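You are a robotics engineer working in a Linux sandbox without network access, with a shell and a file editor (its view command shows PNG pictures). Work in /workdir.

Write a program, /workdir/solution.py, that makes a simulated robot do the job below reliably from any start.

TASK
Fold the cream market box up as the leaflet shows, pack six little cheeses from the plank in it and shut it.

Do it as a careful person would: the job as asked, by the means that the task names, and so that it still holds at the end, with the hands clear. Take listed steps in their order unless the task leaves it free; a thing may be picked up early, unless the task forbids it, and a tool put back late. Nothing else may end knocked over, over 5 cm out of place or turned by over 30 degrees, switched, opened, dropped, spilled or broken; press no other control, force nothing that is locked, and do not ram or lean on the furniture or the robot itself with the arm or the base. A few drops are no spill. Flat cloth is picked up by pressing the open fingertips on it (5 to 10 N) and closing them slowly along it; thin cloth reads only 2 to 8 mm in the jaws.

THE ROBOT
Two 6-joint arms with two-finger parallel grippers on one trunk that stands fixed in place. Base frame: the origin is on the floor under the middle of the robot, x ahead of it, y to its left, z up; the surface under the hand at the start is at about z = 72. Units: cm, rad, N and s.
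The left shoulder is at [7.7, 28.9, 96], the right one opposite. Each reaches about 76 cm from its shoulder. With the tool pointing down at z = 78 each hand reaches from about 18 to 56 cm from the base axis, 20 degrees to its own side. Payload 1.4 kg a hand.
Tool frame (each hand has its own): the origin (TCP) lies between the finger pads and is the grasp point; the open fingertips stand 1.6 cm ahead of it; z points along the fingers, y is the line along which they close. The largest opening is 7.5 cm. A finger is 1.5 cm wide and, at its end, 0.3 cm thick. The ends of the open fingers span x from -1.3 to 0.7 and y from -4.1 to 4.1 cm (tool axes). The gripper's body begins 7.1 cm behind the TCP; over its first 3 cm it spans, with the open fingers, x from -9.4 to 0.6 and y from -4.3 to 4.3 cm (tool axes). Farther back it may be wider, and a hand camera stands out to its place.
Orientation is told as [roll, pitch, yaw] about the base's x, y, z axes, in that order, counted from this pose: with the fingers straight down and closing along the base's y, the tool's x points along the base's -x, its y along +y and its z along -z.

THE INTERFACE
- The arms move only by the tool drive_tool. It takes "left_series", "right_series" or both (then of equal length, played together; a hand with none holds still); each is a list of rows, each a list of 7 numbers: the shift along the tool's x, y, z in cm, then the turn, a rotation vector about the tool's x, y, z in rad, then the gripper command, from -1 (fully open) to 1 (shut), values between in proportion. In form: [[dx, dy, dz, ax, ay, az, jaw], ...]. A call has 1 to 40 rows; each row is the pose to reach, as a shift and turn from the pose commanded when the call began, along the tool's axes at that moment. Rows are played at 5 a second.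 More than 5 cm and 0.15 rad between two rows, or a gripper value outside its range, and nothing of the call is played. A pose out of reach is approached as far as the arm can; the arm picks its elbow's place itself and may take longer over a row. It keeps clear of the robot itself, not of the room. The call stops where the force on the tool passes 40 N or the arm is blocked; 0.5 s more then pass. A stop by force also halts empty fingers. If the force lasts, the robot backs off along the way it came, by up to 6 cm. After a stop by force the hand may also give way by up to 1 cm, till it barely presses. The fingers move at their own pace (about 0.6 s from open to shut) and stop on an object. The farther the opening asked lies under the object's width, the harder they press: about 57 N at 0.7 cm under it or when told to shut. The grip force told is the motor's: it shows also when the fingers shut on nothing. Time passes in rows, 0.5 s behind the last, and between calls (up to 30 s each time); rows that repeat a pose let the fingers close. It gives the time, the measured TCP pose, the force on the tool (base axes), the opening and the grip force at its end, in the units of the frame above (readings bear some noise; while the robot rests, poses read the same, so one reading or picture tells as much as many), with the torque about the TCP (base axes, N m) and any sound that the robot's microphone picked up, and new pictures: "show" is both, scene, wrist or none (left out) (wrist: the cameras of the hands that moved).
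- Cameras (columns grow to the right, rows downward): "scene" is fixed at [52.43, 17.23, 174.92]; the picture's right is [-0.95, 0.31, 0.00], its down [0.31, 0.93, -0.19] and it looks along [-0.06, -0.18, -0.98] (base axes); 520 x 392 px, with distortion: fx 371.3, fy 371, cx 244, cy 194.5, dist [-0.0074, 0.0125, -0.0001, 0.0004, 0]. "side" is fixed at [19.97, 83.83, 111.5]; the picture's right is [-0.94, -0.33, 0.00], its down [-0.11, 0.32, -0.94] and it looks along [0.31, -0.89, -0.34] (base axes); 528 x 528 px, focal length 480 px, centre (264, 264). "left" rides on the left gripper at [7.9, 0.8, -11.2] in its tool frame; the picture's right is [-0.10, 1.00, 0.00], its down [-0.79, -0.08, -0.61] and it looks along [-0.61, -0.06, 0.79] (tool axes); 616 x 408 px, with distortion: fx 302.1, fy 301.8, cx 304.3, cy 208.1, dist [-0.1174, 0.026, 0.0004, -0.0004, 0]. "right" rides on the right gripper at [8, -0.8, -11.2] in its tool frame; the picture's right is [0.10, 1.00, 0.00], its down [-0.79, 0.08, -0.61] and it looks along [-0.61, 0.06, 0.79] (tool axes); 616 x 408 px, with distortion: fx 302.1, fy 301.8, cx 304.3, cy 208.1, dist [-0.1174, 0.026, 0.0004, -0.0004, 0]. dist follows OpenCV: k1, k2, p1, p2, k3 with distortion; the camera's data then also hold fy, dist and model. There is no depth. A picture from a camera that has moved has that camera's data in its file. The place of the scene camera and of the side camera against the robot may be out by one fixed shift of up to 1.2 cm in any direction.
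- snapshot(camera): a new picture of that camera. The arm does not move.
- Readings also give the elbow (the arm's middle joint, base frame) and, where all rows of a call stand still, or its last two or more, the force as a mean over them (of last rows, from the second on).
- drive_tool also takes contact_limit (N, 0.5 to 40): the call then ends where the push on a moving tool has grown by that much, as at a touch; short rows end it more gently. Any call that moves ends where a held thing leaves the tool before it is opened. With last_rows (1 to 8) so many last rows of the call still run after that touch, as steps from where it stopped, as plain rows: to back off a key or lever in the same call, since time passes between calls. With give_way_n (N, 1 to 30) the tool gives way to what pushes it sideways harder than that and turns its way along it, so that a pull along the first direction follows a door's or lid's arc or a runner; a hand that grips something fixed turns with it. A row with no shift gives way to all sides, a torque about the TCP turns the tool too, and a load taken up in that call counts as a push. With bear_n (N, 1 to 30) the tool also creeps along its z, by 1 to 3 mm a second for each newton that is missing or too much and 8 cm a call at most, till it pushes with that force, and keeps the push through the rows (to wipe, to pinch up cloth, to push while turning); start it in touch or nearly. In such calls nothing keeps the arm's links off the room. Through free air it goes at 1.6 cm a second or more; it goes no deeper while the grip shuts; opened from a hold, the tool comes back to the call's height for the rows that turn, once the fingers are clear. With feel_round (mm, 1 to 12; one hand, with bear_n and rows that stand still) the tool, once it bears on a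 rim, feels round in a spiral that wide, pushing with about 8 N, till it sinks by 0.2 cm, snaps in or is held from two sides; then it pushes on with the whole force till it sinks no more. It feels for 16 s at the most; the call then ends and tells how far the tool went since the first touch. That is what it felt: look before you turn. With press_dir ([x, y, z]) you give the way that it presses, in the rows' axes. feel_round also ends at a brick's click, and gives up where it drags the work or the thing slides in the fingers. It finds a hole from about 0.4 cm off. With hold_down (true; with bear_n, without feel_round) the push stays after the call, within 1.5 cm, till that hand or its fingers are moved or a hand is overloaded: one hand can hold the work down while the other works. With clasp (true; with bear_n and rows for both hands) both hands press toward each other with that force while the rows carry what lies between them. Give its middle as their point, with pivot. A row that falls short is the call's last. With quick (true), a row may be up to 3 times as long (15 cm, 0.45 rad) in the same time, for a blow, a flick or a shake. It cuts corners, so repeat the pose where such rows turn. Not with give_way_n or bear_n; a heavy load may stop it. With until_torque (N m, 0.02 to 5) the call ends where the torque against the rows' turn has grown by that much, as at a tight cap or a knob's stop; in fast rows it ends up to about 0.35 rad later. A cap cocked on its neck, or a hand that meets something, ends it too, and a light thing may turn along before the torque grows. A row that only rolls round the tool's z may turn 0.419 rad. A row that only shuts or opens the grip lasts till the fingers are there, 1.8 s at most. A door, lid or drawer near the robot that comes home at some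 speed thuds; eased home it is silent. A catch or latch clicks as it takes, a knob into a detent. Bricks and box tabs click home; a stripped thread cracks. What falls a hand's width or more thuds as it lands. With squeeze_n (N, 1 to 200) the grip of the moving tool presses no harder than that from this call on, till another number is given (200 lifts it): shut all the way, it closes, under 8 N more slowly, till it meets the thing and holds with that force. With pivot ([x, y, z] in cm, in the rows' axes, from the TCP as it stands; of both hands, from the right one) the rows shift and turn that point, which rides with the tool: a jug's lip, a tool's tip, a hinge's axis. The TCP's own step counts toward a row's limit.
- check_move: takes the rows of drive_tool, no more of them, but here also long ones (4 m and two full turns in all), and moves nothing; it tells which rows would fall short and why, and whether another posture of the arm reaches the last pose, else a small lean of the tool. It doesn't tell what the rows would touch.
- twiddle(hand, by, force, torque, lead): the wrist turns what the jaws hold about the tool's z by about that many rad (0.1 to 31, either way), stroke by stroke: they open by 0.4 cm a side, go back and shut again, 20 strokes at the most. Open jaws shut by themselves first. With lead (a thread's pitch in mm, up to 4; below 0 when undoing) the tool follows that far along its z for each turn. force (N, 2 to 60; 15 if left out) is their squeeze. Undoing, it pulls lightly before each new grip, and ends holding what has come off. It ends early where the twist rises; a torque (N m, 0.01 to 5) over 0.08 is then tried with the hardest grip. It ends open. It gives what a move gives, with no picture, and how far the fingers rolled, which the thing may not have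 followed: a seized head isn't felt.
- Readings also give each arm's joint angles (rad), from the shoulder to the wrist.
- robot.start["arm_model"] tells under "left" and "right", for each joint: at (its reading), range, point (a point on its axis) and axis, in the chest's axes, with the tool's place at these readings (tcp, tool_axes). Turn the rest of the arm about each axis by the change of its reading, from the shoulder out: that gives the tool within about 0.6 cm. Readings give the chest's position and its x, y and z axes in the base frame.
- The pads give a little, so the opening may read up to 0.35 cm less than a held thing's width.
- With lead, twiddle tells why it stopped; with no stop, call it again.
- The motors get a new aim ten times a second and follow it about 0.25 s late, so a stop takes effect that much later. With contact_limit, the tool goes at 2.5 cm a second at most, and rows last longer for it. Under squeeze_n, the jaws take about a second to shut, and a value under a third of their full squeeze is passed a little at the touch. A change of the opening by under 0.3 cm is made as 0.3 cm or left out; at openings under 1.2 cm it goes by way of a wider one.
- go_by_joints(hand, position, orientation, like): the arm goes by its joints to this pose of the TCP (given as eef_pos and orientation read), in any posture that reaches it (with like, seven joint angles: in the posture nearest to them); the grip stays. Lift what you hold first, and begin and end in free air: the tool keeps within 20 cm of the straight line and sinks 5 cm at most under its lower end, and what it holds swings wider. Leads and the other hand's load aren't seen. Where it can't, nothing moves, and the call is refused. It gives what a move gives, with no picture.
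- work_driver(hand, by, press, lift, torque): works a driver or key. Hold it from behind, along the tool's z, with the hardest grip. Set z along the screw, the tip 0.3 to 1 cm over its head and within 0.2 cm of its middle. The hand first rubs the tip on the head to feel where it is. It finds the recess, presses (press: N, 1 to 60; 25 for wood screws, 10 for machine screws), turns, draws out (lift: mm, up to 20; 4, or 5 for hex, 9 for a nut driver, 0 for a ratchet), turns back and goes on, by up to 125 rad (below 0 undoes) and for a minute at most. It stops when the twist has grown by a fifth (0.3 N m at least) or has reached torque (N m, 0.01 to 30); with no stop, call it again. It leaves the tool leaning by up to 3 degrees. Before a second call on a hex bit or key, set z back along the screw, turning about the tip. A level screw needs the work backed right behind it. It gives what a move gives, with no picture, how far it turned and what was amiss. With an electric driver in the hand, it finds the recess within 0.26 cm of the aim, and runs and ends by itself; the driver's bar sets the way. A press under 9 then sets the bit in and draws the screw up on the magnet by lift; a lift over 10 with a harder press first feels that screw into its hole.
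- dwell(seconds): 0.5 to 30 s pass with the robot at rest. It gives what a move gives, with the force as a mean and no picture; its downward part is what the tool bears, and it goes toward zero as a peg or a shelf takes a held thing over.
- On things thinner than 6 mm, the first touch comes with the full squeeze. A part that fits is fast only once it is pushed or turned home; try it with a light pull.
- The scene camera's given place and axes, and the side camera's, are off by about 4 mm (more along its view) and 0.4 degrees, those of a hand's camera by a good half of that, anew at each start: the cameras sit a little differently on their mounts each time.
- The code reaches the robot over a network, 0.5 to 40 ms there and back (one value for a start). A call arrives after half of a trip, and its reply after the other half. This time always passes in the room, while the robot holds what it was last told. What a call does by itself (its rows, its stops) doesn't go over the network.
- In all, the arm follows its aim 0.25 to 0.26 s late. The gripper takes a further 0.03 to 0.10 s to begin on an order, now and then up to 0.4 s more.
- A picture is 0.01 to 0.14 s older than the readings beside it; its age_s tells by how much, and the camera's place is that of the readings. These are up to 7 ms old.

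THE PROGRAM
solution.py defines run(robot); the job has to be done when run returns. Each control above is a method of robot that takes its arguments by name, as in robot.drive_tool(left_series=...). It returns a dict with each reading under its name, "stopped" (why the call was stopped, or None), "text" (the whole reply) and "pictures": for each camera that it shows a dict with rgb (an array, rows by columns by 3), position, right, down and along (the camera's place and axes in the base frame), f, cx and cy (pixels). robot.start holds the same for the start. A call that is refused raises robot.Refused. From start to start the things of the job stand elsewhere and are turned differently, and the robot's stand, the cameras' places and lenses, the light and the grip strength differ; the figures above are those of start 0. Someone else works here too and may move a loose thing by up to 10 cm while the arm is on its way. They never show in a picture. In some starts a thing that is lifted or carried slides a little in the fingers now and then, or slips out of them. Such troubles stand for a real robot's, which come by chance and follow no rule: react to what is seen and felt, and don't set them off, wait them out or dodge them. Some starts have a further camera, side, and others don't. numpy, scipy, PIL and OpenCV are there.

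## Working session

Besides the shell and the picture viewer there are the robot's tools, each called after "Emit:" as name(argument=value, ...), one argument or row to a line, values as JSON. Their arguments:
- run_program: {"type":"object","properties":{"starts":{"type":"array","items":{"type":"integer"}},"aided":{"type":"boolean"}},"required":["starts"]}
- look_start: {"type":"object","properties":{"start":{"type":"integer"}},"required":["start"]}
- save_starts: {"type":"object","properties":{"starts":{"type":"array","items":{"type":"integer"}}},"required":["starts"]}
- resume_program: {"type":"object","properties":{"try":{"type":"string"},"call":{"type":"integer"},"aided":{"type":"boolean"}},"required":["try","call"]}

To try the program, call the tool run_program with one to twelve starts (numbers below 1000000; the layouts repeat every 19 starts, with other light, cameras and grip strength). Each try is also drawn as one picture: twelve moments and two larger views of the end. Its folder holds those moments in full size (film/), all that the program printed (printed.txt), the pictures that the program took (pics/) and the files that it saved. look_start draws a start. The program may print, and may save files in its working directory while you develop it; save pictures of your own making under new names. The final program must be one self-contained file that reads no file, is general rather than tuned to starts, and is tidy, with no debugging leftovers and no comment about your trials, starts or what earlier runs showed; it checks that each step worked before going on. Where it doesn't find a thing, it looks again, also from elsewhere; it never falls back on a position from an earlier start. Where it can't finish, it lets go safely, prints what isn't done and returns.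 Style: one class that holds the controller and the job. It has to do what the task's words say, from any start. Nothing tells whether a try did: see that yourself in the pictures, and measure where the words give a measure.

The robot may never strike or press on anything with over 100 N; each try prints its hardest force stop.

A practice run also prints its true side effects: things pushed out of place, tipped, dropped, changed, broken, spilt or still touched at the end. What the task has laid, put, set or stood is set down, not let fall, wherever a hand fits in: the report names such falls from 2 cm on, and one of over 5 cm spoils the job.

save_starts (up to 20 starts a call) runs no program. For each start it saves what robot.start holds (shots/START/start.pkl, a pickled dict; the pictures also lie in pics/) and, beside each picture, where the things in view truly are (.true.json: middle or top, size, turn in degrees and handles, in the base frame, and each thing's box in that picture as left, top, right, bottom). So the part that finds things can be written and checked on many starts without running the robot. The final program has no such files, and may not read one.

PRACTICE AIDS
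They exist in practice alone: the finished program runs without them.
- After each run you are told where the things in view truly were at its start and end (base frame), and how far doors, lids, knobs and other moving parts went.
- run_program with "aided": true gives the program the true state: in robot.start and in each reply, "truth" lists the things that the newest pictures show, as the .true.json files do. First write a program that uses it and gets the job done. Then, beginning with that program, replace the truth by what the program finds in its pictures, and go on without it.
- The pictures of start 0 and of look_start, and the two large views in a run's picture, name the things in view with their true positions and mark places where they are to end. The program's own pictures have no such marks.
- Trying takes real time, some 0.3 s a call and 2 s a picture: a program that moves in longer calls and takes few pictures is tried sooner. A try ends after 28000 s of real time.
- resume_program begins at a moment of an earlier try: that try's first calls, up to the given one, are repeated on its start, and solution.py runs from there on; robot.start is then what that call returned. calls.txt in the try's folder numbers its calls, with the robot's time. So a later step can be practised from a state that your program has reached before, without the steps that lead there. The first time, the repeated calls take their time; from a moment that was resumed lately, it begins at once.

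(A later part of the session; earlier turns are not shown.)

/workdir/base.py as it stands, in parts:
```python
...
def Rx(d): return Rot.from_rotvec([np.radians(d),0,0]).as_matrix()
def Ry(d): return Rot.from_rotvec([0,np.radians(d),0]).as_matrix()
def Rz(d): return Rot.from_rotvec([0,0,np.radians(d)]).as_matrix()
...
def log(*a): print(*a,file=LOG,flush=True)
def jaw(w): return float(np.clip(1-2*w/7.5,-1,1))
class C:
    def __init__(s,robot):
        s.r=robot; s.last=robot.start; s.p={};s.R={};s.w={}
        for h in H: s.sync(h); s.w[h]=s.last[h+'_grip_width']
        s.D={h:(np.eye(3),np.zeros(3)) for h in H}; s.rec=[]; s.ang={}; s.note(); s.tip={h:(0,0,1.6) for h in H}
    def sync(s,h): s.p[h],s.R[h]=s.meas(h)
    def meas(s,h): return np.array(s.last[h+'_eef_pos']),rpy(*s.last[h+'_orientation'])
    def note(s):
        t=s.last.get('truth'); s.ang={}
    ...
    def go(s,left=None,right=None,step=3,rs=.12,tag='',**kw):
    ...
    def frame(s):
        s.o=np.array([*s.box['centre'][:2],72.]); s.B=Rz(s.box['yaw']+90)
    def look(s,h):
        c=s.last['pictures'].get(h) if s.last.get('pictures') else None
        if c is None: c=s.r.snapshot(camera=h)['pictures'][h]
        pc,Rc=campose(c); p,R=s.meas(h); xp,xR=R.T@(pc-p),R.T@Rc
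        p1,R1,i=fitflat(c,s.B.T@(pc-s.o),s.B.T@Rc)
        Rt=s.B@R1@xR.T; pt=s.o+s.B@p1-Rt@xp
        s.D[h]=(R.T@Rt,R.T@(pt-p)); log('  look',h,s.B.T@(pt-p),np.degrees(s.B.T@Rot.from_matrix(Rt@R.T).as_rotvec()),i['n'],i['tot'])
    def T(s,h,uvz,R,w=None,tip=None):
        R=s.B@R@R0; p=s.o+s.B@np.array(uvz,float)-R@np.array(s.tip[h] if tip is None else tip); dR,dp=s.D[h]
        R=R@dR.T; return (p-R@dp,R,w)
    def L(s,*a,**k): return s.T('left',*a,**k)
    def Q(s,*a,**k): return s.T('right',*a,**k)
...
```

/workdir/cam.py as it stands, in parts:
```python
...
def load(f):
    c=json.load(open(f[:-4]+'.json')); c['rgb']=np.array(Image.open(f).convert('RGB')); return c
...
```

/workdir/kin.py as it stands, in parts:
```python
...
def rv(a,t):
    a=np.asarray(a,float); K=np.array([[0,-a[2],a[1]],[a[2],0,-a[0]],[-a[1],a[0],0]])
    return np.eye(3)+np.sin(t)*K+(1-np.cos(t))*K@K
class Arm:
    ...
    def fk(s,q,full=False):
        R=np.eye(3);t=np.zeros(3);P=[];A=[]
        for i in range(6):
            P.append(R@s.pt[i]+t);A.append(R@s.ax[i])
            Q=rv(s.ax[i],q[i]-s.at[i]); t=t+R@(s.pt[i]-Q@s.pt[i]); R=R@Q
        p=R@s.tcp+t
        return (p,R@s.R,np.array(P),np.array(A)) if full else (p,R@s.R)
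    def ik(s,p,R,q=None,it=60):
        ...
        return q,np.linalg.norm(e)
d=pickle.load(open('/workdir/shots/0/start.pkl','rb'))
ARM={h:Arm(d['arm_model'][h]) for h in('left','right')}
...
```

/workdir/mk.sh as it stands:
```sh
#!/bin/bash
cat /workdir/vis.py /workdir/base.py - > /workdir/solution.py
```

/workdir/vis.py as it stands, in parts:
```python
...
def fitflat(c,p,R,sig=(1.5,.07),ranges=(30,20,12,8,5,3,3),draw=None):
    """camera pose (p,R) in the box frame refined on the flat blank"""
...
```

View /workdir/tmp/t.png

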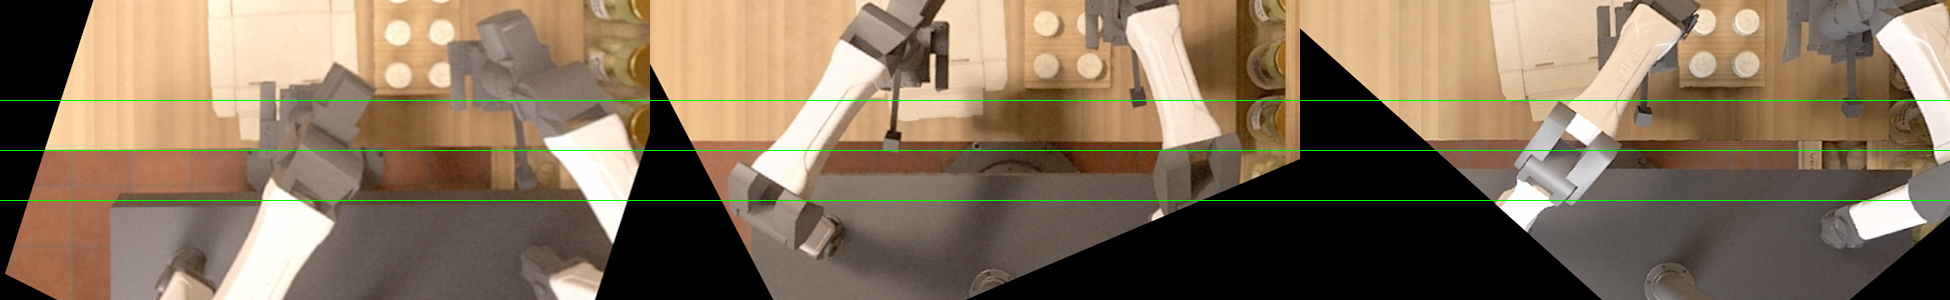

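```bash
cd /workdir; cat > tmp/ident.py <<'EOF'
import sys; sys.path.insert(0,'/workdir')
from kin import *
np.set_printoptions(precision=2,suppress=True,linewidth=200)
rec=pickle.load(open(sys.argv[1]+'/rec.pkl','rb'))
for cmd,hs,r in rec:
    for h in hs:
        a=ARM[h]; q=np.array(r[h+'_joint angles'])[[0,1,3,4,5,6]]
        qc,e=a.ik(cmd[h][0],cmd[h][1],q); p,R,P,A=a.fk(q,True)
        J=np.vstack([np.cross(A,p-P).T/100,A.T]); tau=J.T@np.r_[r[h+'_force'],r[h+'_wrist_torque']]
        print(h[0],'dq',np.degrees(q-qc),'tau',tau,'K',(tau/(q-qc)).round(0)*(abs(q-qc)>.02),'fk',np.abs(p-r[h+'_eef_pos']).max().round(2))
EOF
python3 tmp/ident.py runs/012_start0 | head -9
```

```text
l dq [ 0.25 -0.14 -0.12  0.2   0.49  0.3 ] tau [-0.09 -0.33 -0.47 -0.06 -0.07  0.07] K [-0.  0.  0. -0. -0.  0.] fk 0.03
r dq [-0.09 -0.25 -0.16  0.08  0.09  0.06] tau [ 0.21  0.35  1.04  0.93 -0.08 -0.09] K [-0. -0. -0.  0. -0. -0.] fk 0.03
r dq [-0.01 -0.38 -0.44  0.7   0.3  -0.17] tau [ 0.81  0.47  0.99  0.69 -0.22 -0.13] K [-0. -0. -0.  0. -0.  0.] fk 0.03
r dq [-0.37 -4.22 -0.52  2.51 -3.64  1.07] tau [-0.42 -5.33 -1.6   0.72 -0.95  0.08] K [ 0. 72.  0. 16. 15.  0.] fk 0.04
l dq [ 0.18  0.22 -0.36 -0.06 -0.39  0.13] tau [-0.06 -0.47 -0.69 -0.27 -0.07 -0.04] K [-0. -0.  0.  0.  0. -0.] fk 0.03
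l dq [ 0.17 -0.16  0.04  0.07 -0.27 -0.01] tau [-0.25 -0.27 -0.36 -0.13  0.09 -0.01] K [-0.  0. -0. -0. -0.  0.] fk 0.02
l dq [-1.72 -1.02 -0.07  2.71  7.22 -1.97] tau [-1.69 -1.24 -0.52  0.25  1.3  -0.28] K [56.  0.  0.  5. 10.  8.] fk 0.04
l dq [-0.47  0.43  0.22  0.4   1.3  -0.98] tau [-0.14  0.08 -0.04 -0.09  0.17 -0.08] K [ 0.  0. -0. -0.  7.  0.] fk 0.03
l dq [-0.02  0.16  0.5  -0.43  0.9  -0.24] tau [-0.1   0.03 -0.08 -0.06  0.12 -0.07] K [ 0.  0. -0.  0.  0.  0.] fk 0.06
```

```bash
cd /workdir; python3 - <<'EOF'
k=open('kin.py').read()
arm=k[k.index('def rv('):k.index("d=pickle.load")]
s=open('base.py').read()
s=s.replace("class C:",arm+"KQ=np.array([80,80,80,12,12,10.])\nclass C:")
s=s.replace("s.rec=[];","s.rec=[]; s.arm={h:Arm(robot.start.get('arm_model',pickle.load(open('/workdir/shots/0/start.pkl','rb'))['arm_model'])[h]) for h in H};")
s=s.replace("def T(s,h,uvz,R,w=None,tip=None):","def T(s,h,uvz,R,w=None,F=None,tip=None):")
s=s.replace("        R=R@dR.T; return (p-R@dp,R,w)","""        R=R@dR.T; p=p-R@dp
        if F is not None:
            a=s.arm[h]; q,e=a.ik(p,R,np.array(s.last[h+'_joint angles'])[[0,1,3,4,5,6]]); _,_,P,A=a.fk(q,True)
            x=s.o+s.B@np.array(uvz,float); p,R=a.fk(q+np.cross(A,x-P)@(s.B@np.array(F,float))/100/KQ)
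        return (p,R,w)""")
s=s.replace("        s.D[h]=(R.T@Rt,R.T@(pt-p)); log(","        if i['n']>.65*i['tot'] and i['n']>80: s.D[h]=(R.T@Rt,R.T@(pt-p))\n        log(")
s=s.replace("p1,R1,i=fitflat(c,s.B.T@(pc-s.o),s.B.T@Rc)","dR,dp=s.D[h]; p1,R1,i=fitflat(c,s.B.T@(p+R@(dp+dR@xp)-s.o),s.B.T@R@dR@xR)")
open('base.py','w').write(s)
EOF
./mk.sh <<'EOF'
def run(robot):
    c=C(robot); c.frame(); L,Q=c.L,c.Q
    c.tip['left']=(0,3.75,1.6)
    c.go(left=[L((0,17,8),Rx(-30),7.5)])
    c.go(right=[Q((0,-2,8),Rx(25),0)]); c.look('right')
    c.go(right=[Q((0,-2,1),Rx(25),0)]); c.look('right')
    c.go(right=[Q((0,-2,.3),Rx(25),0,(0,0,-3)),Q((0,-2,.3),Rx(25),0,(0,4,-28))],step=.5)
    RL=Rx(-40)
    c.go(left=[L((0,15.8,2),RL,7.5)]); c.look('left')
    c.go(left=[L((0,15.2,1),RL,7.5)]); c.look('left')
    c.go(left=[L((0,15.2,.1),RL,7.5,(0,0,-2)),L((0,14.5,.1),RL,7.5,(0,-5,-2)),L((0,14.5,.1),RL,7.5,(0,-18,-1))],step=.5)
    for a in (5,10,15,20,25,30,40,50,60):
        t=np.radians(a); N,f=18,min(4,a*.3)+1
        c.go(left=[L((0,9.65+4.87*np.cos(t),.15+4.87*np.sin(t)),RL,7.5,(0,-N*np.cos(t)-f*np.sin(t),-N*np.sin(t)+f*np.cos(t)))],step=.3,show='wrist')
        if a>=20 and c.ang.get('left side',0)<a-20: break
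    c.go(left=[L((0,17,5),RL,7.5)],step=1,show='wrist')
EOF
python3 dry.py 0
```

```text
dry ok
```

Emit:
run_program(
  starts=[0],
  aided=true,
)

```text
start 0: the program ran to its end; ended at 26 s after 17 calls; force stops 0; side effects: cheese box is still touched; picture: runs/013_start0/film.png
truly, at the start (base frame, cm): cream market box middle [41.6, 13.0, 72.1], turned -88.0 degrees; little cheese middle [45.0, -17.7, 74.2], turned 120.0 degrees; cream market box inside top [41.8, 13.0, 72.3], turned -88.0 degrees; little cheese middle [36.8, -17.7, 74.2], turned -5.0 degrees; little cheese middle [36.8, -9.3, 74.2], turned -59.0 degrees; little cheese middle [53.2, -17.7, 74.2], turned 66.0 degrees; little cheese middle [45.0, -9.3, 74.2], turned -162.0 degrees; little cheese middle [53.2, -9.3, 74.2], turned -56.0 degrees; plank middle [45.0, -13.5, 72.5], turned -90.0 degrees; cream market box front wall middle [32.0, 12.6, 72.1], turned to -0.0 degrees (shut 90.0, open 0.0); cream market box wall top middle [29.2, 12.5, 72.1], turned to 0.0 degrees (shut 90.0, open 0.0); cream market box inner wall middle [26.5, 12.4, 72.1], turned to 0.0 degrees (shut 90.0, open 0.0); cream market box right front ear middle [32.4, 0.5, 72.1], turned to -0.0 degrees (shut 90.0, open 0.0); cream market box right side middle [42.1, 0.9, 72.1], turned to 0.0 degrees (shut 90.0, open 0.0); cream market box left front ear middle [31.4, 24.7, 72.1], turned to -0.0 degrees (shut 90.0, open 0.0); cream market box left side middle [41.2, 25.1, 72.1], turned to -0.0 degrees (shut 90.0, open 0.0)
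truly, at the end (base frame, cm): cream market box middle [41.7, 12.8, 72.1], turned -88.0 degrees; little cheese middle [45.0, -17.7, 74.2], turned 120.0 degrees; cream market box inside top [41.8, 12.8, 72.3], turned -88.0 degrees; little cheese middle [36.8, -17.7, 74.2], turned -5.0 degrees; little cheese middle [36.8, -9.3, 74.2], turned -59.0 degrees; little cheese middle [53.2, -17.7, 74.2], turned 66.0 degrees; little cheese middle [45.0, -9.3, 74.2], turned -162.0 degrees; little cheese middle [53.2, -9.3, 74.2], turned -56.0 degrees; cream market box left side middle [41.2, 24.9, 72.2], turned to 0.7 degrees (shut 90.0, open 0.0); cream market box right side middle [42.2, 0.7, 72.2], turned to 0.0 degrees (shut 90.0, open 0.0); cream market box back wall middle [51.3, 13.2, 72.2], turned to 0.0 degrees (shut 90.0, open 0.0); cream market box front wall middle [32.0, 12.4, 72.2], turned to 0.1 degrees (shut 90.0, open 0.0); cream market box wall top middle [29.3, 12.3, 72.2], turned to -0.0 degrees (shut 90.0, open 0.0); cream market box left front ear middle [31.4, 24.5, 72.2], turned to 0.0 degrees (shut 90.0, open 0.0); cream market box right back ear middle [51.7, 1.1, 72.2], turned to 0.0 degrees (shut 90.0, open 0.0); cream market box right front ear middle [32.4, 0.3, 72.2], turned to 0.0 degrees (shut 90.0, open 0.0)
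truly, parts that move: cream market box front wall turns from 90 (shut) to 0 (open) degrees: -0 at the start, -0 to 0.1 on the way, 0.1 at the end; cream market box wall top turns from 90 (shut) to 0 (open) degrees: 0 at the start, 0 to 0 on the way, -0 at the end; cream market box inner wall turns from 90 (shut) to 0 (open) degrees: 0 at the start, 0 to 0 on the way, 0 at the end; cream market box right front ear turns from 90 (shut) to 0 (open) degrees: -0 at the start, -0 to -0 on the way, 0 at the end; cream market box right side turns from 90 (shut) to 0 (open) degrees: 0 at the start, 0 to 0 on the way, 0 at the end; cream market box left front ear turns from 90 (shut) to 0 (open) degrees: -0 at the start, -0 to -0 on the way, 0 at the end; cream market box left side turns from 90 (shut) to 0 (open) degrees: -0 at the start, -0 to 2.3 on the way, 0.7 at the end; cream market box left back ear turns from 90 (shut) to 0 (open) degrees: 0 at the start, 0 to 0 on the way, 0 at the end
```

```bash
cd /workdir; R=$(ls -d runs/* | tail -1); cat $R/log.txt | tail -n +3
```

```text
  look right [ 0.62 -1.07 -0.57] [-4.26 -0.25  1.81] 224 255
 r(0.3 -2.0 1.5) d(0.3 -0.0 0.5) F(1.2 0.8 0.2) B(0.0 0.0)2/0  
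  look right [ 0.55 -1.03 -0.63] [-4.27 -0.26  1.66] 194 231
 r(-0.6 -2.3 -0.4) d(5.9 7.1 10.6) F(0.8 -3.5 25.6) B(0.0 0.0)2/0  
 l(-0.1 15.6 2.1) d(-0.1 -0.2 0.1) F(-1.8 -1.7 1.4) B(0.0 0.0)2/0  
  look left [ 0.46 -0.43 -0.06] [-0.49 -1.66 -1.31] 227 237
 l(0.1 15.0 1.1) d(0.1 -0.2 0.1) F(1.6 0.7 -1.5) B(0.0 0.0)2/0  
  look left [ 0.47 -0.37 -0.04] [-0.68 -1.81 -1.41] 231 251
 l(-0.3 13.5 0.2) d(1.4 5.7 -2.4) F(-0.6 14.1 0.2) B(0.0 0.0)2/0  
 l(-0.3 13.4 0.4) d(1.3 5.9 -3.1) F(-0.3 14.8 0.3) B(0.0 0.0)2/0 LS=2 
 l(-1.7 7.6 3.4) d(-0.1 0.2 -0.7) F(-0.2 -0.9 0.1) B(0.1 -0.2)2/0  
 l(-1.8 7.5 3.8) d(-0.1 0.2 -0.5) F(0.2 -0.5 -0.5) B(0.1 -0.2)2/0  
 l(-1.9 7.5 3.9) d(-0.1 0.2 -0.4) F(-0.3 0.2 0.6) B(0.1 -0.2)2/0  
 l(-2.0 7.4 4.0) d(-0.2 -0.0 -0.2) F(0.7 0.7 -0.6) B(0.1 -0.2)2/0  
 l(-0.2 16.8 4.9) d(-0.2 -0.2 -0.1) F(1.6 0.4 -0.8) B(0.1 -0.2)2/0  
```

```bash
cd /workdir; ./mk.sh <<'EOF'
def run(robot):
    c=C(robot); c.frame(); L,Q=c.L,c.Q
    c.tip['left']=(0,3.75,1.6)
    RL=Rz(90)@Rx(-10); RR=Rx(30)@Rz(50)
    c.go(left=[L((-14,12,8),RL,7.5)]); c.look('left')
    c.go(right=[Q((4,6,8),RR,0)]); c.look('right')
    c.go(right=[Q((4,6,1),RR,0)]); c.look('right')
    c.go(right=[Q((4,6,.3),RR,0,(0,0,-3)),Q((4,6,.3),RR,0,(-2,0,-22))],step=.5)
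    c.go(left=[L((-13.8,11.6,1),RL,7.5)]); c.look('left')
    c.go(left=[L((-13.5,11.6,.1),RL,7.5,(0,0,-2)),L((-12.75,11.6,.1),RL,7.5,(4,0,-2)),L((-12.75,11.6,.1),RL,7.5,(9,0,-2))],step=.5,show='both')
    for a in (5,10,20,30,40,50,60,70,80,90):
        t=np.radians(a); N,f=9,min(2,a*.08)+1
        c.go(left=[L((-6.8-5.95*np.cos(t),11.6,.15+5.95*np.sin(t)),RL,7.5,(N*np.cos(t)+f*np.sin(t),0,-N*np.sin(t)+f*np.cos(t)))],step=.3,show='wrist')
        if a>=20 and c.ang.get('left front ear',0)<a-20: break
    c.go(left=[L((-14,11.6,8),RL,7.5)],step=1,show='both')
EOF
python3 dry.py 0
```

```text
call 2 right short by 4.0 [45.4 18.3 81.4] [ 0.79  1.33  0.43  0.95  1.2  -0.03]
call 3 right short by 3.7 [45.4 18.3 74.4] [ 0.79  1.45  0.43  0.83  1.2  -0.03]
call 4 right short by 3.2 [35.1  6.8 62.5] [ 0.8   1.63  0.55  1.01  1.28 -0.03]
dry ok
```

Emit:
run_program(
  starts=[0],
  aided=true,
)

```text
start 0: the program ran to its end; ended at 30 s after 15 calls; force stops 0; side effects: cheese box is still touched; picture: runs/014_start0/film.png
truly, at the start (base frame, cm): cream market box middle [41.6, 13.0, 72.1], turned -88.0 degrees; little cheese middle [45.0, -17.7, 74.2], turned 120.0 degrees; cream market box inside top [41.8, 13.0, 72.3], turned -88.0 degrees; little cheese middle [36.8, -17.7, 74.2], turned -5.0 degrees; little cheese middle [36.8, -9.3, 74.2], turned -59.0 degrees; little cheese middle [53.2, -17.7, 74.2], turned 66.0 degrees; little cheese middle [45.0, -9.3, 74.2], turned -162.0 degrees; little cheese middle [53.2, -9.3, 74.2], turned -56.0 degrees; plank middle [45.0, -13.5, 72.5], turned -90.0 degrees; cream market box front wall middle [32.0, 12.6, 72.1], turned to -0.0 degrees (shut 90.0, open 0.0); cream market box wall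 top middle [29.2, 12.5, 72.1], turned to 0.0 degrees (shut 90.0, open 0.0); cream market box inner wall middle [26.5, 12.4, 72.1], turned to 0.0 degrees (shut 90.0, open 0.0); cream market box right front ear middle [32.4, 0.5, 72.1], turned to -0.0 degrees (shut 90.0, open 0.0); cream market box right side middle [42.1, 0.9, 72.1], turned to 0.0 degrees (shut 90.0, open 0.0); cream market box left front ear middle [31.4, 24.7, 72.1], turned to -0.0 degrees (shut 90.0, open 0.0); cream market box left side middle [41.2, 25.1, 72.1], turned to -0.0 degrees (shut 90.0, open 0.0)
truly, at the end (base frame, cm): cream market box middle [41.4, 12.9, 72.1], turned -88.0 degrees; little cheese middle [45.0, -17.7, 74.2], turned 120.0 degrees; cream market box inside top [41.5, 12.9, 72.3], turned -88.0 degrees; little cheese middle [36.8, -17.7, 74.2], turned -5.0 degrees; little cheese middle [36.8, -9.3, 74.2], turned -59.0 degrees; little cheese middle [53.2, -17.7, 74.2], turned 66.0 degrees; little cheese middle [45.0, -9.3, 74.2], turned -162.0 degrees; little cheese middle [53.2, -9.3, 74.2], turned -56.0 degrees; cream market box right side middle [41.8, 0.7, 72.2], turned to 0.0 degrees (shut 90.0, open 0.0); cream market box right front ear middle [32.1, 0.4, 72.2], turned to 0.0 degrees (shut 90.0, open 0.0); cream market box left front ear middle [31.2, 24.6, 72.2], turned to 0.0 degrees (shut 90.0, open 0.0); cream market box front wall middle [31.8, 12.5, 72.2], turned to 0.0 degrees (shut 90.0, open 0.0); cream market box right back ear middle [51.4, 1.1, 72.2], turned to 0.0 degrees (shut 90.0, open 0.0); cream market box wall top middle [29.0, 12.4, 72.2], turned to -0.0 degrees (shut 90.0, open 0.0); cream market box back wall middle [51.0, 13.2, 72.1], turned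 to 0.0 degrees (shut 90.0, open 0.0); cream market box left side middle [40.9, 25.0, 72.2], turned to 0.0 degrees (shut 90.0, open 0.0)
truly, parts that move: cream market box front wall turns from 90 (shut) to 0 (open) degrees: -0 at the start, -0 to -0 on the way, 0 at the end; cream market box wall top turns from 90 (shut) to 0 (open) degrees: 0 at the start, 0 to 0 on the way, -0 at the end; cream market box inner wall turns from 90 (shut) to 0 (open) degrees: 0 at the start, 0 to 0 on the way, -0 at the end; cream market box right front ear turns from 90 (shut) to 0 (open) degrees: -0 at the start, -0 to -0 on the way, 0 at the end; cream market box right side turns from 90 (shut) to 0 (open) degrees: 0 at the start, 0 to 0 on the way, 0 at the end; cream market box left front ear turns from 90 (shut) to 0 (open) degrees: -0 at the start, -0 to -0 on the way, 0 at the end; cream market box left side turns from 90 (shut) to 0 (open) degrees: -0 at the start, -0 to -0 on the way, 0 at the end; cream market box left back ear turns from 90 (shut) to 0 (open) degrees: 0 at the start, 0 to 0 on the way, 0 at the end
```

```bash
cd /workdir; R=$(ls -d runs/* | tail -1); cat $R/log.txt
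```

```text
 l(-14.0 11.9 8.1) d(-0.0 -0.1 0.1) F(1.9 0.2 0.4) B(0.0 0.0)2/0  
  look left [ 0.13  0.02 -0.22] [-1.28 -0.57 -2.11] 169 178
 r(2.5 -1.0 11.5) d(-1.5 -7.0 3.5) F(-2.1 -1.7 1.4) B(0.0 0.0)2/0   right hand out of reach, approached as far as the arm can: row 11 (row 11: the arm can't take that pose from this posture; short by 2.1 cm and 0.052 rad)
  look right [-0.42 -0.38 -0.75] [-1.63  0.56  0.87] 7 34
 r(0.4 -2.5 2.5) d(-3.6 -8.5 1.5) F(4.2 3.5 -1.1) B(0.0 0.0)2/0  
  look right [0.02 0.06 0.08] [ 0.02 -1.27  0.13] 19 55
 r(-3.4 -5.3 0.2) d(3.6 0.3 11.7) F(5.6 0.6 23.3) B(-0.2 -0.1)2/0  
 l(-13.7 11.4 1.0) d(0.1 -0.2 0.0) F(-0.3 -0.3 0.4) B(-0.2 -0.1)2/0  
  look left [ 0.38  0.22 -0.17] [-1.56 -0.59 -1.62] 131 146
 l(-5.0 11.2 2.2) d(-0.4 -0.0 -0.2) F(0.6 0.4 0.2) B(-0.2 -0.1)2/0  
 l(-4.5 11.1 3.2) d(-0.3 0.1 -0.2) F(1.8 -1.0 -1.7) B(-0.2 -0.1)2/0  
 l(-4.4 11.1 3.6) d(-0.3 0.0 -0.3) F(0.5 -0.2 -1.2) B(-0.2 -0.1)2/0  
 l(-4.2 11.1 4.7) d(-0.2 -0.0 -0.2) F(0.6 0.3 0.0) B(-0.2 -0.1)2/0  
 l(-4.1 11.2 5.3) d(-0.2 -0.0 -0.3) F(0.0 0.3 -0.6) B(-0.2 -0.1)2/0  
 l(-13.9 11.7 7.9) d(0.1 0.1 -0.1) F(0.4 -0.8 -0.8) B(-0.2 -0.1)2/0  
```

```bash
cd /workdir; python3 tmp/ident.py runs/013_start0 | sed -n '4p;7p;8p'; python3 tmp/ident.py runs/014_start0 | sed -n '4p'; cat >> base.py <<'EOF'
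def lean(az,tilt,spin=0):
    """tool pointing toward azimuth az (deg), tilt from vertical; spin about its own axis counted from base yaw 0"""
    return Rz(az)@Ry(-tilt)@Rz(spin-az)
EOF
./mk.sh <<'EOF'
def run(robot):
    c=C(robot); c.frame(); L,Q=c.L,c.Q
    c.tip['left']=(0,3.75,1.6)
    RL=Rz(90)@Rx(-10); RR=lean(50,38,50)
    c.go(left=[L((-14,12,8),RL,7.5)]); c.look('left')
    c.go(right=[Q((4,5,8),RR,0)]); c.look('right')
    c.go(right=[Q((4,5,1),RR,0)]); c.look('right')
    c.go(right=[Q((4,5,.3),RR,0,(0,0,-3)),Q((4,5,.3),RR,0,(-2,0,-22))],step=.5)
    c.go(left=[L((-14,11.6,1),RL,7.5)]); c.look('left')
    c.go(left=[L((-13.8,11.6,-.4),RL,7.5),L((-11.8,11.6,-.3),RL,7.5)],step=.5,show='wrist')
    c.go(left=[L((-12.75,11.6,-.1),RL,7.5,(8,0,-3))],step=.5,show='wrist')
    for a in (5,10,20,30,40,50,60,70,80,90):
        t=np.radians(a); N,f=8,min(2,a*.08)
        c.go(left=[L((-6.8-5.95*np.cos(t),11.6,5.95*np.sin(t)),RL,7.5,(N*np.cos(t)+f*np.sin(t),0,-N*np.sin(t)+f*np.cos(t)))],step=.3,show='wrist')
        if a>=20 and c.ang.get('left front ear',0)<a-20: break
    c.go(left=[L((-14,11.6,8),RL,7.5)],step=1,show='both')
EOF
python3 dry.py 0
```

```text
r dq [-1.05 -9.48 -4.23 -3.07 -9.21  1.95] tau [ -1.57 -12.75  -6.35  -0.7   -1.78   0.35] K [ 0. 77. 86. 13. 11. 10.] fk 0.04
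l dq [-3.87  0.02 -1.08 -1.81 11.95 -2.99] tau [-4.79 -0.4  -0.56 -0.31  2.25 -0.48] K [71. -0.  0. 10. 11.  9.] fk 0.04
l dq [-3.84  0.54 -0.56 -3.12 12.79 -2.88] tau [-5.01 -0.51 -0.73 -0.4   2.39 -0.53] K [75. -0.  0.  7. 11. 11.] fk 0.02
r dq [ -3.45 -39.15  52.37 -31.62  -0.1    8.6 ] tau [ -1.81 -11.94  -7.25  -1.53  -0.56   0.18] K [30. 17. -8.  3.  0.  1.] fk 0.03
dry ok
```

```bash
cd /workdir && ls && cat base.py && cat vis.py
```

```text
base.py
cam.py
dry.py
kin.py
mk.sh
pics
runs
shots
solution.py
start0
tile.py
tmp
vis.py
import numpy as np, pickle, cv2
from scipy.spatial.transform import Rotation as Rot
np.set_printoptions(precision=2,suppress=True,linewidth=200)
R0=np.diag([-1.,1,-1])
def rpy(r,p,y): return Rot.from_euler('xyz',[r,p,y]).as_matrix()@R0
def Rx(d): return Rot.from_rotvec([np.radians(d),0,0]).as_matrix()
def Ry(d): return Rot.from_rotvec([0,np.radians(d),0]).as_matrix()
def Rz(d): return Rot.from_rotvec([0,0,np.radians(d)]).as_matrix()
H=('left','right')
LOG=open('log.txt','w')
def log(*a): print(*a,file=LOG,flush=True)
def jaw(w): return float(np.clip(1-2*w/7.5,-1,1))
def rv(a,t):
    a=np.asarray(a,float); K=np.array([[0,-a[2],a[1]],[a[2],0,-a[0]],[-a[1],a[0],0]])
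    return np.eye(3)+np.sin(t)*K+(1-np.cos(t))*K@K
class Arm:
    def __init__(s,m,chest=(0,0,96.)):
        k=[0,1,3,4,5,6]
        s.at=np.array(m['at'])[k]; s.rng=np.array(m['range'])[k]
        s.pt=np.array(m['point'])[k]+chest; ax=np.array(m['axis'])[k]; s.ax=ax/np.linalg.norm(ax,axis=1)[:,None]
        s.tcp=np.array(m['tcp'])+chest
        U,_,V=np.linalg.svd(np.array(m['tool_axes']).T); s.R=U@V
    def fk(s,q,full=False):
        R=np.eye(3);t=np.zeros(3);P=[];A=[]
        for i in range(6):
            P.append(R@s.pt[i]+t);A.append(R@s.ax[i])
            Q=rv(s.ax[i],q[i]-s.at[i]); t=t+R@(s.pt[i]-Q@s.pt[i]); R=R@Q
        p=R@s.tcp+t
        return (p,R@s.R,np.array(P),np.array(A)) if full else (p,R@s.R)
    def ik(s,p,R,q=None,it=60):
        q=s.at.copy() if q is None else np.array(q,float)
        for _ in range(it):
            pp,RR,P,A=s.fk(q,True)
            e=np.r_[p-pp,20*Rot.from_matrix(R@RR.T).as_rotvec()]
            if np.linalg.norm(e)<.01:break
            J=np.vstack([np.cross(A,pp-P).T,20*A.T])
            d=np.linalg.solve(J.T@J+1.0*np.eye(6),J.T@e)
            d*=min(1,.4/np.abs(d).max())
            q=np.clip(q+d,s.rng[:,0],s.rng[:,1])
        return q,np.linalg.norm(e)
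KQ=np.array([80,80,80,12,12,10.])
class C:
    def __init__(s,robot):
        s.r=robot; s.last=robot.start; s.p={};s.R={};s.w={}
        for h in H: s.sync(h); s.w[h]=s.last[h+'_grip_width']
        s.D={h:(np.eye(3),np.zeros(3)) for h in H}; s.rec=[]; s.arm={h:Arm(robot.start.get('arm_model',pickle.load(open('/workdir/shots/0/start.pkl','rb'))['arm_model'])[h]) for h in H}; s.ang={}; s.note(); s.tip={h:(0,0,1.6) for h in H}
    def sync(s,h): s.p[h],s.R[h]=s.meas(h)
    def meas(s,h): return np.array(s.last[h+'_eef_pos']),rpy(*s.last[h+'_orientation'])
    def note(s):
        t=s.last.get('truth'); s.ang={}
        if not t: return
        for x in (t['things'] if isinstance(t,dict) else t):
            if x['name']=='cream market box': s.box=x
            if 'now' in x: s.ang[x['name'][17:]]=x['now']
    def rows(s,h,way,step,rs):
        p,R,w=s.p[h],s.R[h],s.w[h]; out=[]
        for (p1,R1,w1) in way:
            p1=p if p1 is None else np.array(p1,float); R1=R if R1 is None else R1; w1=w if w1 is None else w1
            d=p1-p; a=Rot.from_matrix(R.T@R1).as_rotvec()
            n=int(np.ceil(max(1,np.linalg.norm(d)/step,np.linalg.norm(a)/rs)))
            out+=[(p+d*k/n,R@Rot.from_rotvec(a*k/n).as_matrix(),w1) for k in range(1,n+1)]
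            p,R,w=p1,R1,w1
        return out
    def go(s,left=None,right=None,step=3,rs=.12,tag='',**kw):
        P={h:s.rows(h,w,step,rs) for h,w in (('left',left),('right',right)) if w}
        n=max(map(len,P.values()))
        for h in P: P[h]+=[P[h][-1]]*(n-len(P[h]))
        for i in range(0,n,40):
            a={}
            for h in P:
                a[h+'_series']=[[*map(float,s.R[h].T@(p-s.p[h])),*map(float,Rot.from_matrix(s.R[h].T@R).as_rotvec()),jaw(w)] for p,R,w in P[h][i:i+40]]
            s.last=s.r.drive_tool(**a,**kw); s.note()
            for h in P: s.p[h],s.R[h],s.w[h]=P[h][i:i+40][-1]
            s.rec.append(({h:(s.p[h],s.R[h],s.w[h]) for h in H},list(P),{k:v for k,v in s.last.items() if k not in('pictures','text')})); pickle.dump(s.rec,open('rec.pkl','wb'))
            extra=[l for l in s.last['text'].split('\n') if not l.startswith(('time','left_','right_','chest','truth','stop')) and 'joints allow' not in l]
            f=lambda v:'('+' '.join('%.1f'%x for x in v)+')'
            t=''
            for h in P:
                p,R=s.meas(h); tip=s.D[h][1]+s.D[h][0]@np.array(s.tip[h])
                t+=' %s%s d%s F%s'%(h[0],f(s.B.T@(p+R@tip-s.o)),f(s.B.T@(p+R@tip-s.p[h]-s.R[h]@tip)),f(s.B.T@np.array(s.last[h+'_force'])))
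                if 0<s.w[h]<7.4 or s.w[h]==0 and s.last[h+'_grip_width']>.02: t+=' w%.2f'%s.last[h+'_grip_width']
            if s.ang:
                b=s.B.T@(np.array(s.box['centre'])-s.o)
                t+=' B%s%d/%d '%(f(b[:2]),s.box['yaw']+90,s.box['tilt'])+' '.join('%s=%.0f'%(''.join(x[0] for x in k.split()).upper(),v) for k,v in s.ang.items() if abs(v)>.9)
            log(tag+t,s.last['stopped'] or '',*extra)
            if s.last['stopped']:
                for h in P: s.sync(h)
                return
    def snap(s,*cams):
        for c in cams:
            r=s.r.snapshot(camera=c)
    def frame(s):
        s.o=np.array([*s.box['centre'][:2],72.]); s.B=Rz(s.box['yaw']+90)
    def look(s,h):
        c=s.last['pictures'].get(h) if s.last.get('pictures') else None
        if c is None: c=s.r.snapshot(camera=h)['pictures'][h]
        pc,Rc=campose(c); p,R=s.meas(h); xp,xR=R.T@(pc-p),R.T@Rc
        dR,dp=s.D[h]; p1,R1,i=fitflat(c,s.B.T@(p+R@(dp+dR@xp)-s.o),s.B.T@R@dR@xR)
        Rt=s.B@R1@xR.T; pt=s.o+s.B@p1-Rt@xp
        if i['n']>.65*i['tot'] and i['n']>80: s.D[h]=(R.T@Rt,R.T@(pt-p))
        log('  look',h,s.B.T@(pt-p),np.degrees(s.B.T@Rot.from_matrix(Rt@R.T).as_rotvec()),i['n'],i['tot'])
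    def T(s,h,uvz,R,w=None,F=None,tip=None):
        R=s.B@R@R0; p=s.o+s.B@np.array(uvz,float)-R@np.array(s.tip[h] if tip is None else tip); dR,dp=s.D[h]
        R=R@dR.T; p=p-R@dp
        if F is not None:
            a=s.arm[h]; q,e=a.ik(p,R,np.array(s.last[h+'_joint angles'])[[0,1,3,4,5,6]]); _,_,P,A=a.fk(q,True)
            x=s.o+s.B@np.array(uvz,float); p,R=a.fk(q+np.cross(A,x-P)@(s.B@np.array(F,float))/100/KQ)
        return (p,R,w)
    def L(s,*a,**k): return s.T('left',*a,**k)
    def Q(s,*a,**k): return s.T('right',*a,**k)
I=np.eye(3)
def lean(az,tilt,spin=0):
    """tool pointing toward azimuth az (deg), tilt from vertical; spin about its own axis counted from base yaw 0"""
    return Rz(az)@Ry(-tilt)@Rz(spin-az)
import numpy as np, cv2
from scipy.spatial.transform import Rotation as Rot
def rot(axis,deg): return Rot.from_rotvec(np.radians(deg)*np.array(axis,float)).as_matrix()
def mirror(p): return [(u,-v) for u,v in p]
def whole(p): return p+mirror(p)[::-1]
THICK=.3
EAR=[(6.8,9.95),(12.6,9.95),(12.6,13.25),(10.7,14.3),(6.8,14.3)]
WING=[(12.7,9.2),(24.65,9.2),(23.25,13.25),(17.2,13.25),(14.9,11.98),(13.37,10.58)]
SIDE=[(-6.8,9.65),(6.8,9.65),(6.8,14.52),(-6.8,14.52)]
FEAR=[(-6.8,9.95),(-12.75,9.95),(-12.75,13.25),(-10.8,14.3),(-6.8,14.3)]
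PANELS={
 'base':(None,None,None,whole([(-7.15,9.65),(7.15,9.65)])),
 'LS':('base',(0,9.65),(1,0,0),SIDE),'RS':('base',(0,-9.65),(-1,0,0),mirror(SIDE)),
 'LFE':('LS',(-6.8,0),(0,1,0),FEAR),'RFE':('RS',(-6.8,0),(0,1,0),mirror(FEAR)),
 'LBE':('LS',(6.8,0),(0,-1,0),EAR),'RBE':('RS',(6.8,0),(0,-1,0),mirror(EAR)),
 'FW':('base',(-7.15,0),(0,1,0),whole([(-12.05,9.65),(-7.15,9.65)])),
 'WT':('FW',(-12.05,0),(0,1,0),whole([(-12.75,9.35),(-12.05,9.35)])),
 'IW':('WT',(-12.75,0),(0,1,0),whole([(-17.45,3.7),(-17.75,3.8),(-17.75,6.8),(-17.45,6.9),(-17.45,9.1),(-12.75,9.35)])),
 'BW':('base',(7.15,0),(0,-1,0),whole([(7.15,9.65),(12.1,9.65)])),
 'L':('BW',(12.1,0),(0,-1,0),whole([(12.1,9.2),(25.35,9.2)])),
 'LLW':('L',(0,9.2),(1,0,0),WING),'RLW':('L',(0,-9.2),(-1,0,0),mirror(WING)),
 'LF':('L',(25.35,0),(0,-1,0),whole([(25.35,8.65),(29.5,7.45)]))}
def frames(ang):
    F={}
    for k,(par,piv,ax,_) in PANELS.items():
        if par is None: F[k]=(np.eye(3),np.array([0,0,THICK/2])); continue
        R,t=F[par]; Q=rot(ax,ang.get(k,0)); c=np.array([*piv,0.])
        F[k]=(R@Q,t+R@(c-Q@c))
    return F
def inside(poly,p):
    a=np.array(poly); b=np.roll(a,-1,0); x,y=p[:,:1],p[:,1:2]
    cross=((a[:,1]>y)!=(b[:,1]>y))&(x<(b[:,0]-a[:,0])*(y-a[:,1])/(b[:,1]-a[:,1]+1e-12)+a[:,0])
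    return cross.sum(1)%2==1
def outline(step=.5):
    S={}
    for k,(_,_,_,poly) in PANELS.items():
        a=np.array(poly,float); out=[]
        for p,q in zip(a,np.roll(a,-1,0)):
            L=np.linalg.norm(q-p); n=int(round(L/step))
            if L<.65: continue
            d=(q-p)/L; m=np.array([d[1],-d[0]])
            if inside(poly,((p+q)/2+.02*m)[None])[0]: m=-m
            for s in (np.arange(n)+.5)/n:
                x=p+(q-p)*s; kind=0
                for k2,(_,_,_,p2) in PANELS.items():
                    if k2!=k and inside(p2,(x+.05*m)[None])[0]: kind=2 if PANELS[k][0]==k2 else 3 if PANELS[k2][0]==k else kind
                    elif k2!=k and kind==0 and inside(p2,(x+.4*m)[None])[0]: kind=1
                out.append([*x,*m,kind])
        S[k]=np.array(out)
    slots=[[u,s*v,m,0,1] for s in(1,-1) for v in np.arange(3.9,6.8,.4) for u,m in((-6.7,1),(-6.2,-1))]+[[-6.45,s*v,0,s*m,0] for s in(1,-1) for v,m in((3.5,1),(7.1,-1))]*2
    S['base']=np.vstack([S['base'],slots])
    return S
OUT=outline()
def project(c,q):
    d=c.get('dist',[0]*5); x=q[...,0]/q[...,2];y=q[...,1]/q[...,2];r=x*x+y*y;k=1+d[0]*r+d[1]*r*r
    return np.stack([(x*k+2*d[2]*x*y+d[3]*(r+2*x*x))*c['f']+c['cx'],(y*k+d[2]*(r+2*y*y)+2*d[3]*x*y)*c.get('fy',c['f'])+c['cy']],-1)
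def campose(c):
    U,_,V=np.linalg.svd(np.array([c['right'],c['down'],c['along']]).T); return np.array(c['position'],float),U@V
def fitflat(c,p,R,sig=(1.5,.07),ranges=(30,20,12,8,5,3,3),draw=None):
    """camera pose (p,R) in the box frame refined on the flat blank"""
    S=np.vstack([s[s[:,4]<2] for s in OUT.values()])
    X=np.c_[S[:,:2],np.full(len(S),THICK)]; N=np.c_[S[:,2:4],np.zeros(len(S))]
    im=c['rgb'].astype(np.float32); B=np.log(cv2.GaussianBlur(im[...,2],(0,0),.7)+12); Rr=np.log(cv2.GaussianBlur(im[...,0],(0,0),.7)+12)
    grey=cv2.dilate(((Rr-B<.13)&(im[...,0]<140)).astype(np.uint8),np.ones((5,5)))
    x=np.zeros(6); h,w=B.shape
    def P(x,X): return project(c,(X-p-x[:3])@(Rot.from_rotvec(x[3:]).as_matrix()@R))
    for rg in ranges:
        q=(X-p-x[:3])@(Rot.from_rotvec(x[3:]).as_matrix()@R)
        u=P(x,X); t=P(x,X+.05*np.cross(N,[0,0,1]))-u; n=np.c_[t[:,1],-t[:,0]]; n/=np.linalg.norm(n,axis=1)[:,None]
        n*=np.sign(((P(x,X+.05*N)-u)*n).sum(1))[:,None]
        ok=(q[:,2]>3)&(np.hypot(q[:,0],q[:,1])<1.5*q[:,2])&(u[:,0]>3)&(u[:,0]<w-4)&(u[:,1]>3)&(u[:,1]<h-4)&((S[:,4]==0)|(rg<9))
        s=np.arange(-rg-2,rg+2.1,.5); m=(u[:,None]+n[:,None]*s[None,:,None]).astype(np.float32)
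        get=lambda I,f=cv2.INTER_LINEAR:cv2.remap(I,m[...,0],m[...,1],f,borderMode=cv2.BORDER_REPLICATE)
        b=get(B); lin=np.exp(b); g=(lin[:,:-4]-lin[:,4:])/(lin[:,:-4]+lin[:,4:])*2; g2=(lin[:,:-4]-lin[:,4:])*(g>.1)*(get(grey,cv2.INTER_NEAREST)[:,2:-2]==0)
        g2[:,[0,-1]]=0
        i=(g2*np.exp(-.5*(s[2:-2]/rg)**2)).argmax(1).clip(1,g.shape[1]-2); k=np.arange(len(i)); ok&=g2[k,i]>4
        a0,a1,a2=g2[k,i-1],g2[k,i],g2[k,i+1]; off=s[2:-2][i]+.5*np.clip(.5*(a0-a2)/np.minimum(a0-2*a1+a2,-1e-6),-1,1)
        tg=(u+n*off[:,None])[ok]; n=n[ok]; Xo=X[ok]
        for it in range(4):
            r=((P(x,Xo)-tg)*n).sum(1); J=np.stack([(((P(x+1e-4*e,Xo)-tg)*n).sum(1)-r)/1e-4 for e in np.eye(6)],1)
            sc=max(.6,rg/4); W=1/(1+(r/sc)**2)**2/sc**2/8; Pr=np.diag(1/np.repeat(sig,3)**2)
            x-=np.linalg.solve(J.T@(J*W[:,None])+Pr,J.T@(W*r)+Pr@x)
    if draw is not None:
        for a,rr in zip(tg,r): cv2.circle(draw,(int(a[0]+.5),int(a[1]+.5)),1,(0,255,0) if abs(rr)<1 else (255,0,0),-1)
    return p+x[:3],Rot.from_rotvec(x[3:]).as_matrix()@R,dict(n=int((abs(r)<1).sum()),tot=len(r),rms=float(np.median(abs(r))) if len(r) else 9,X=Xo,r=r,N=N[ok],cov=np.linalg.inv(J.T@(J*W[:,None])+Pr))
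```

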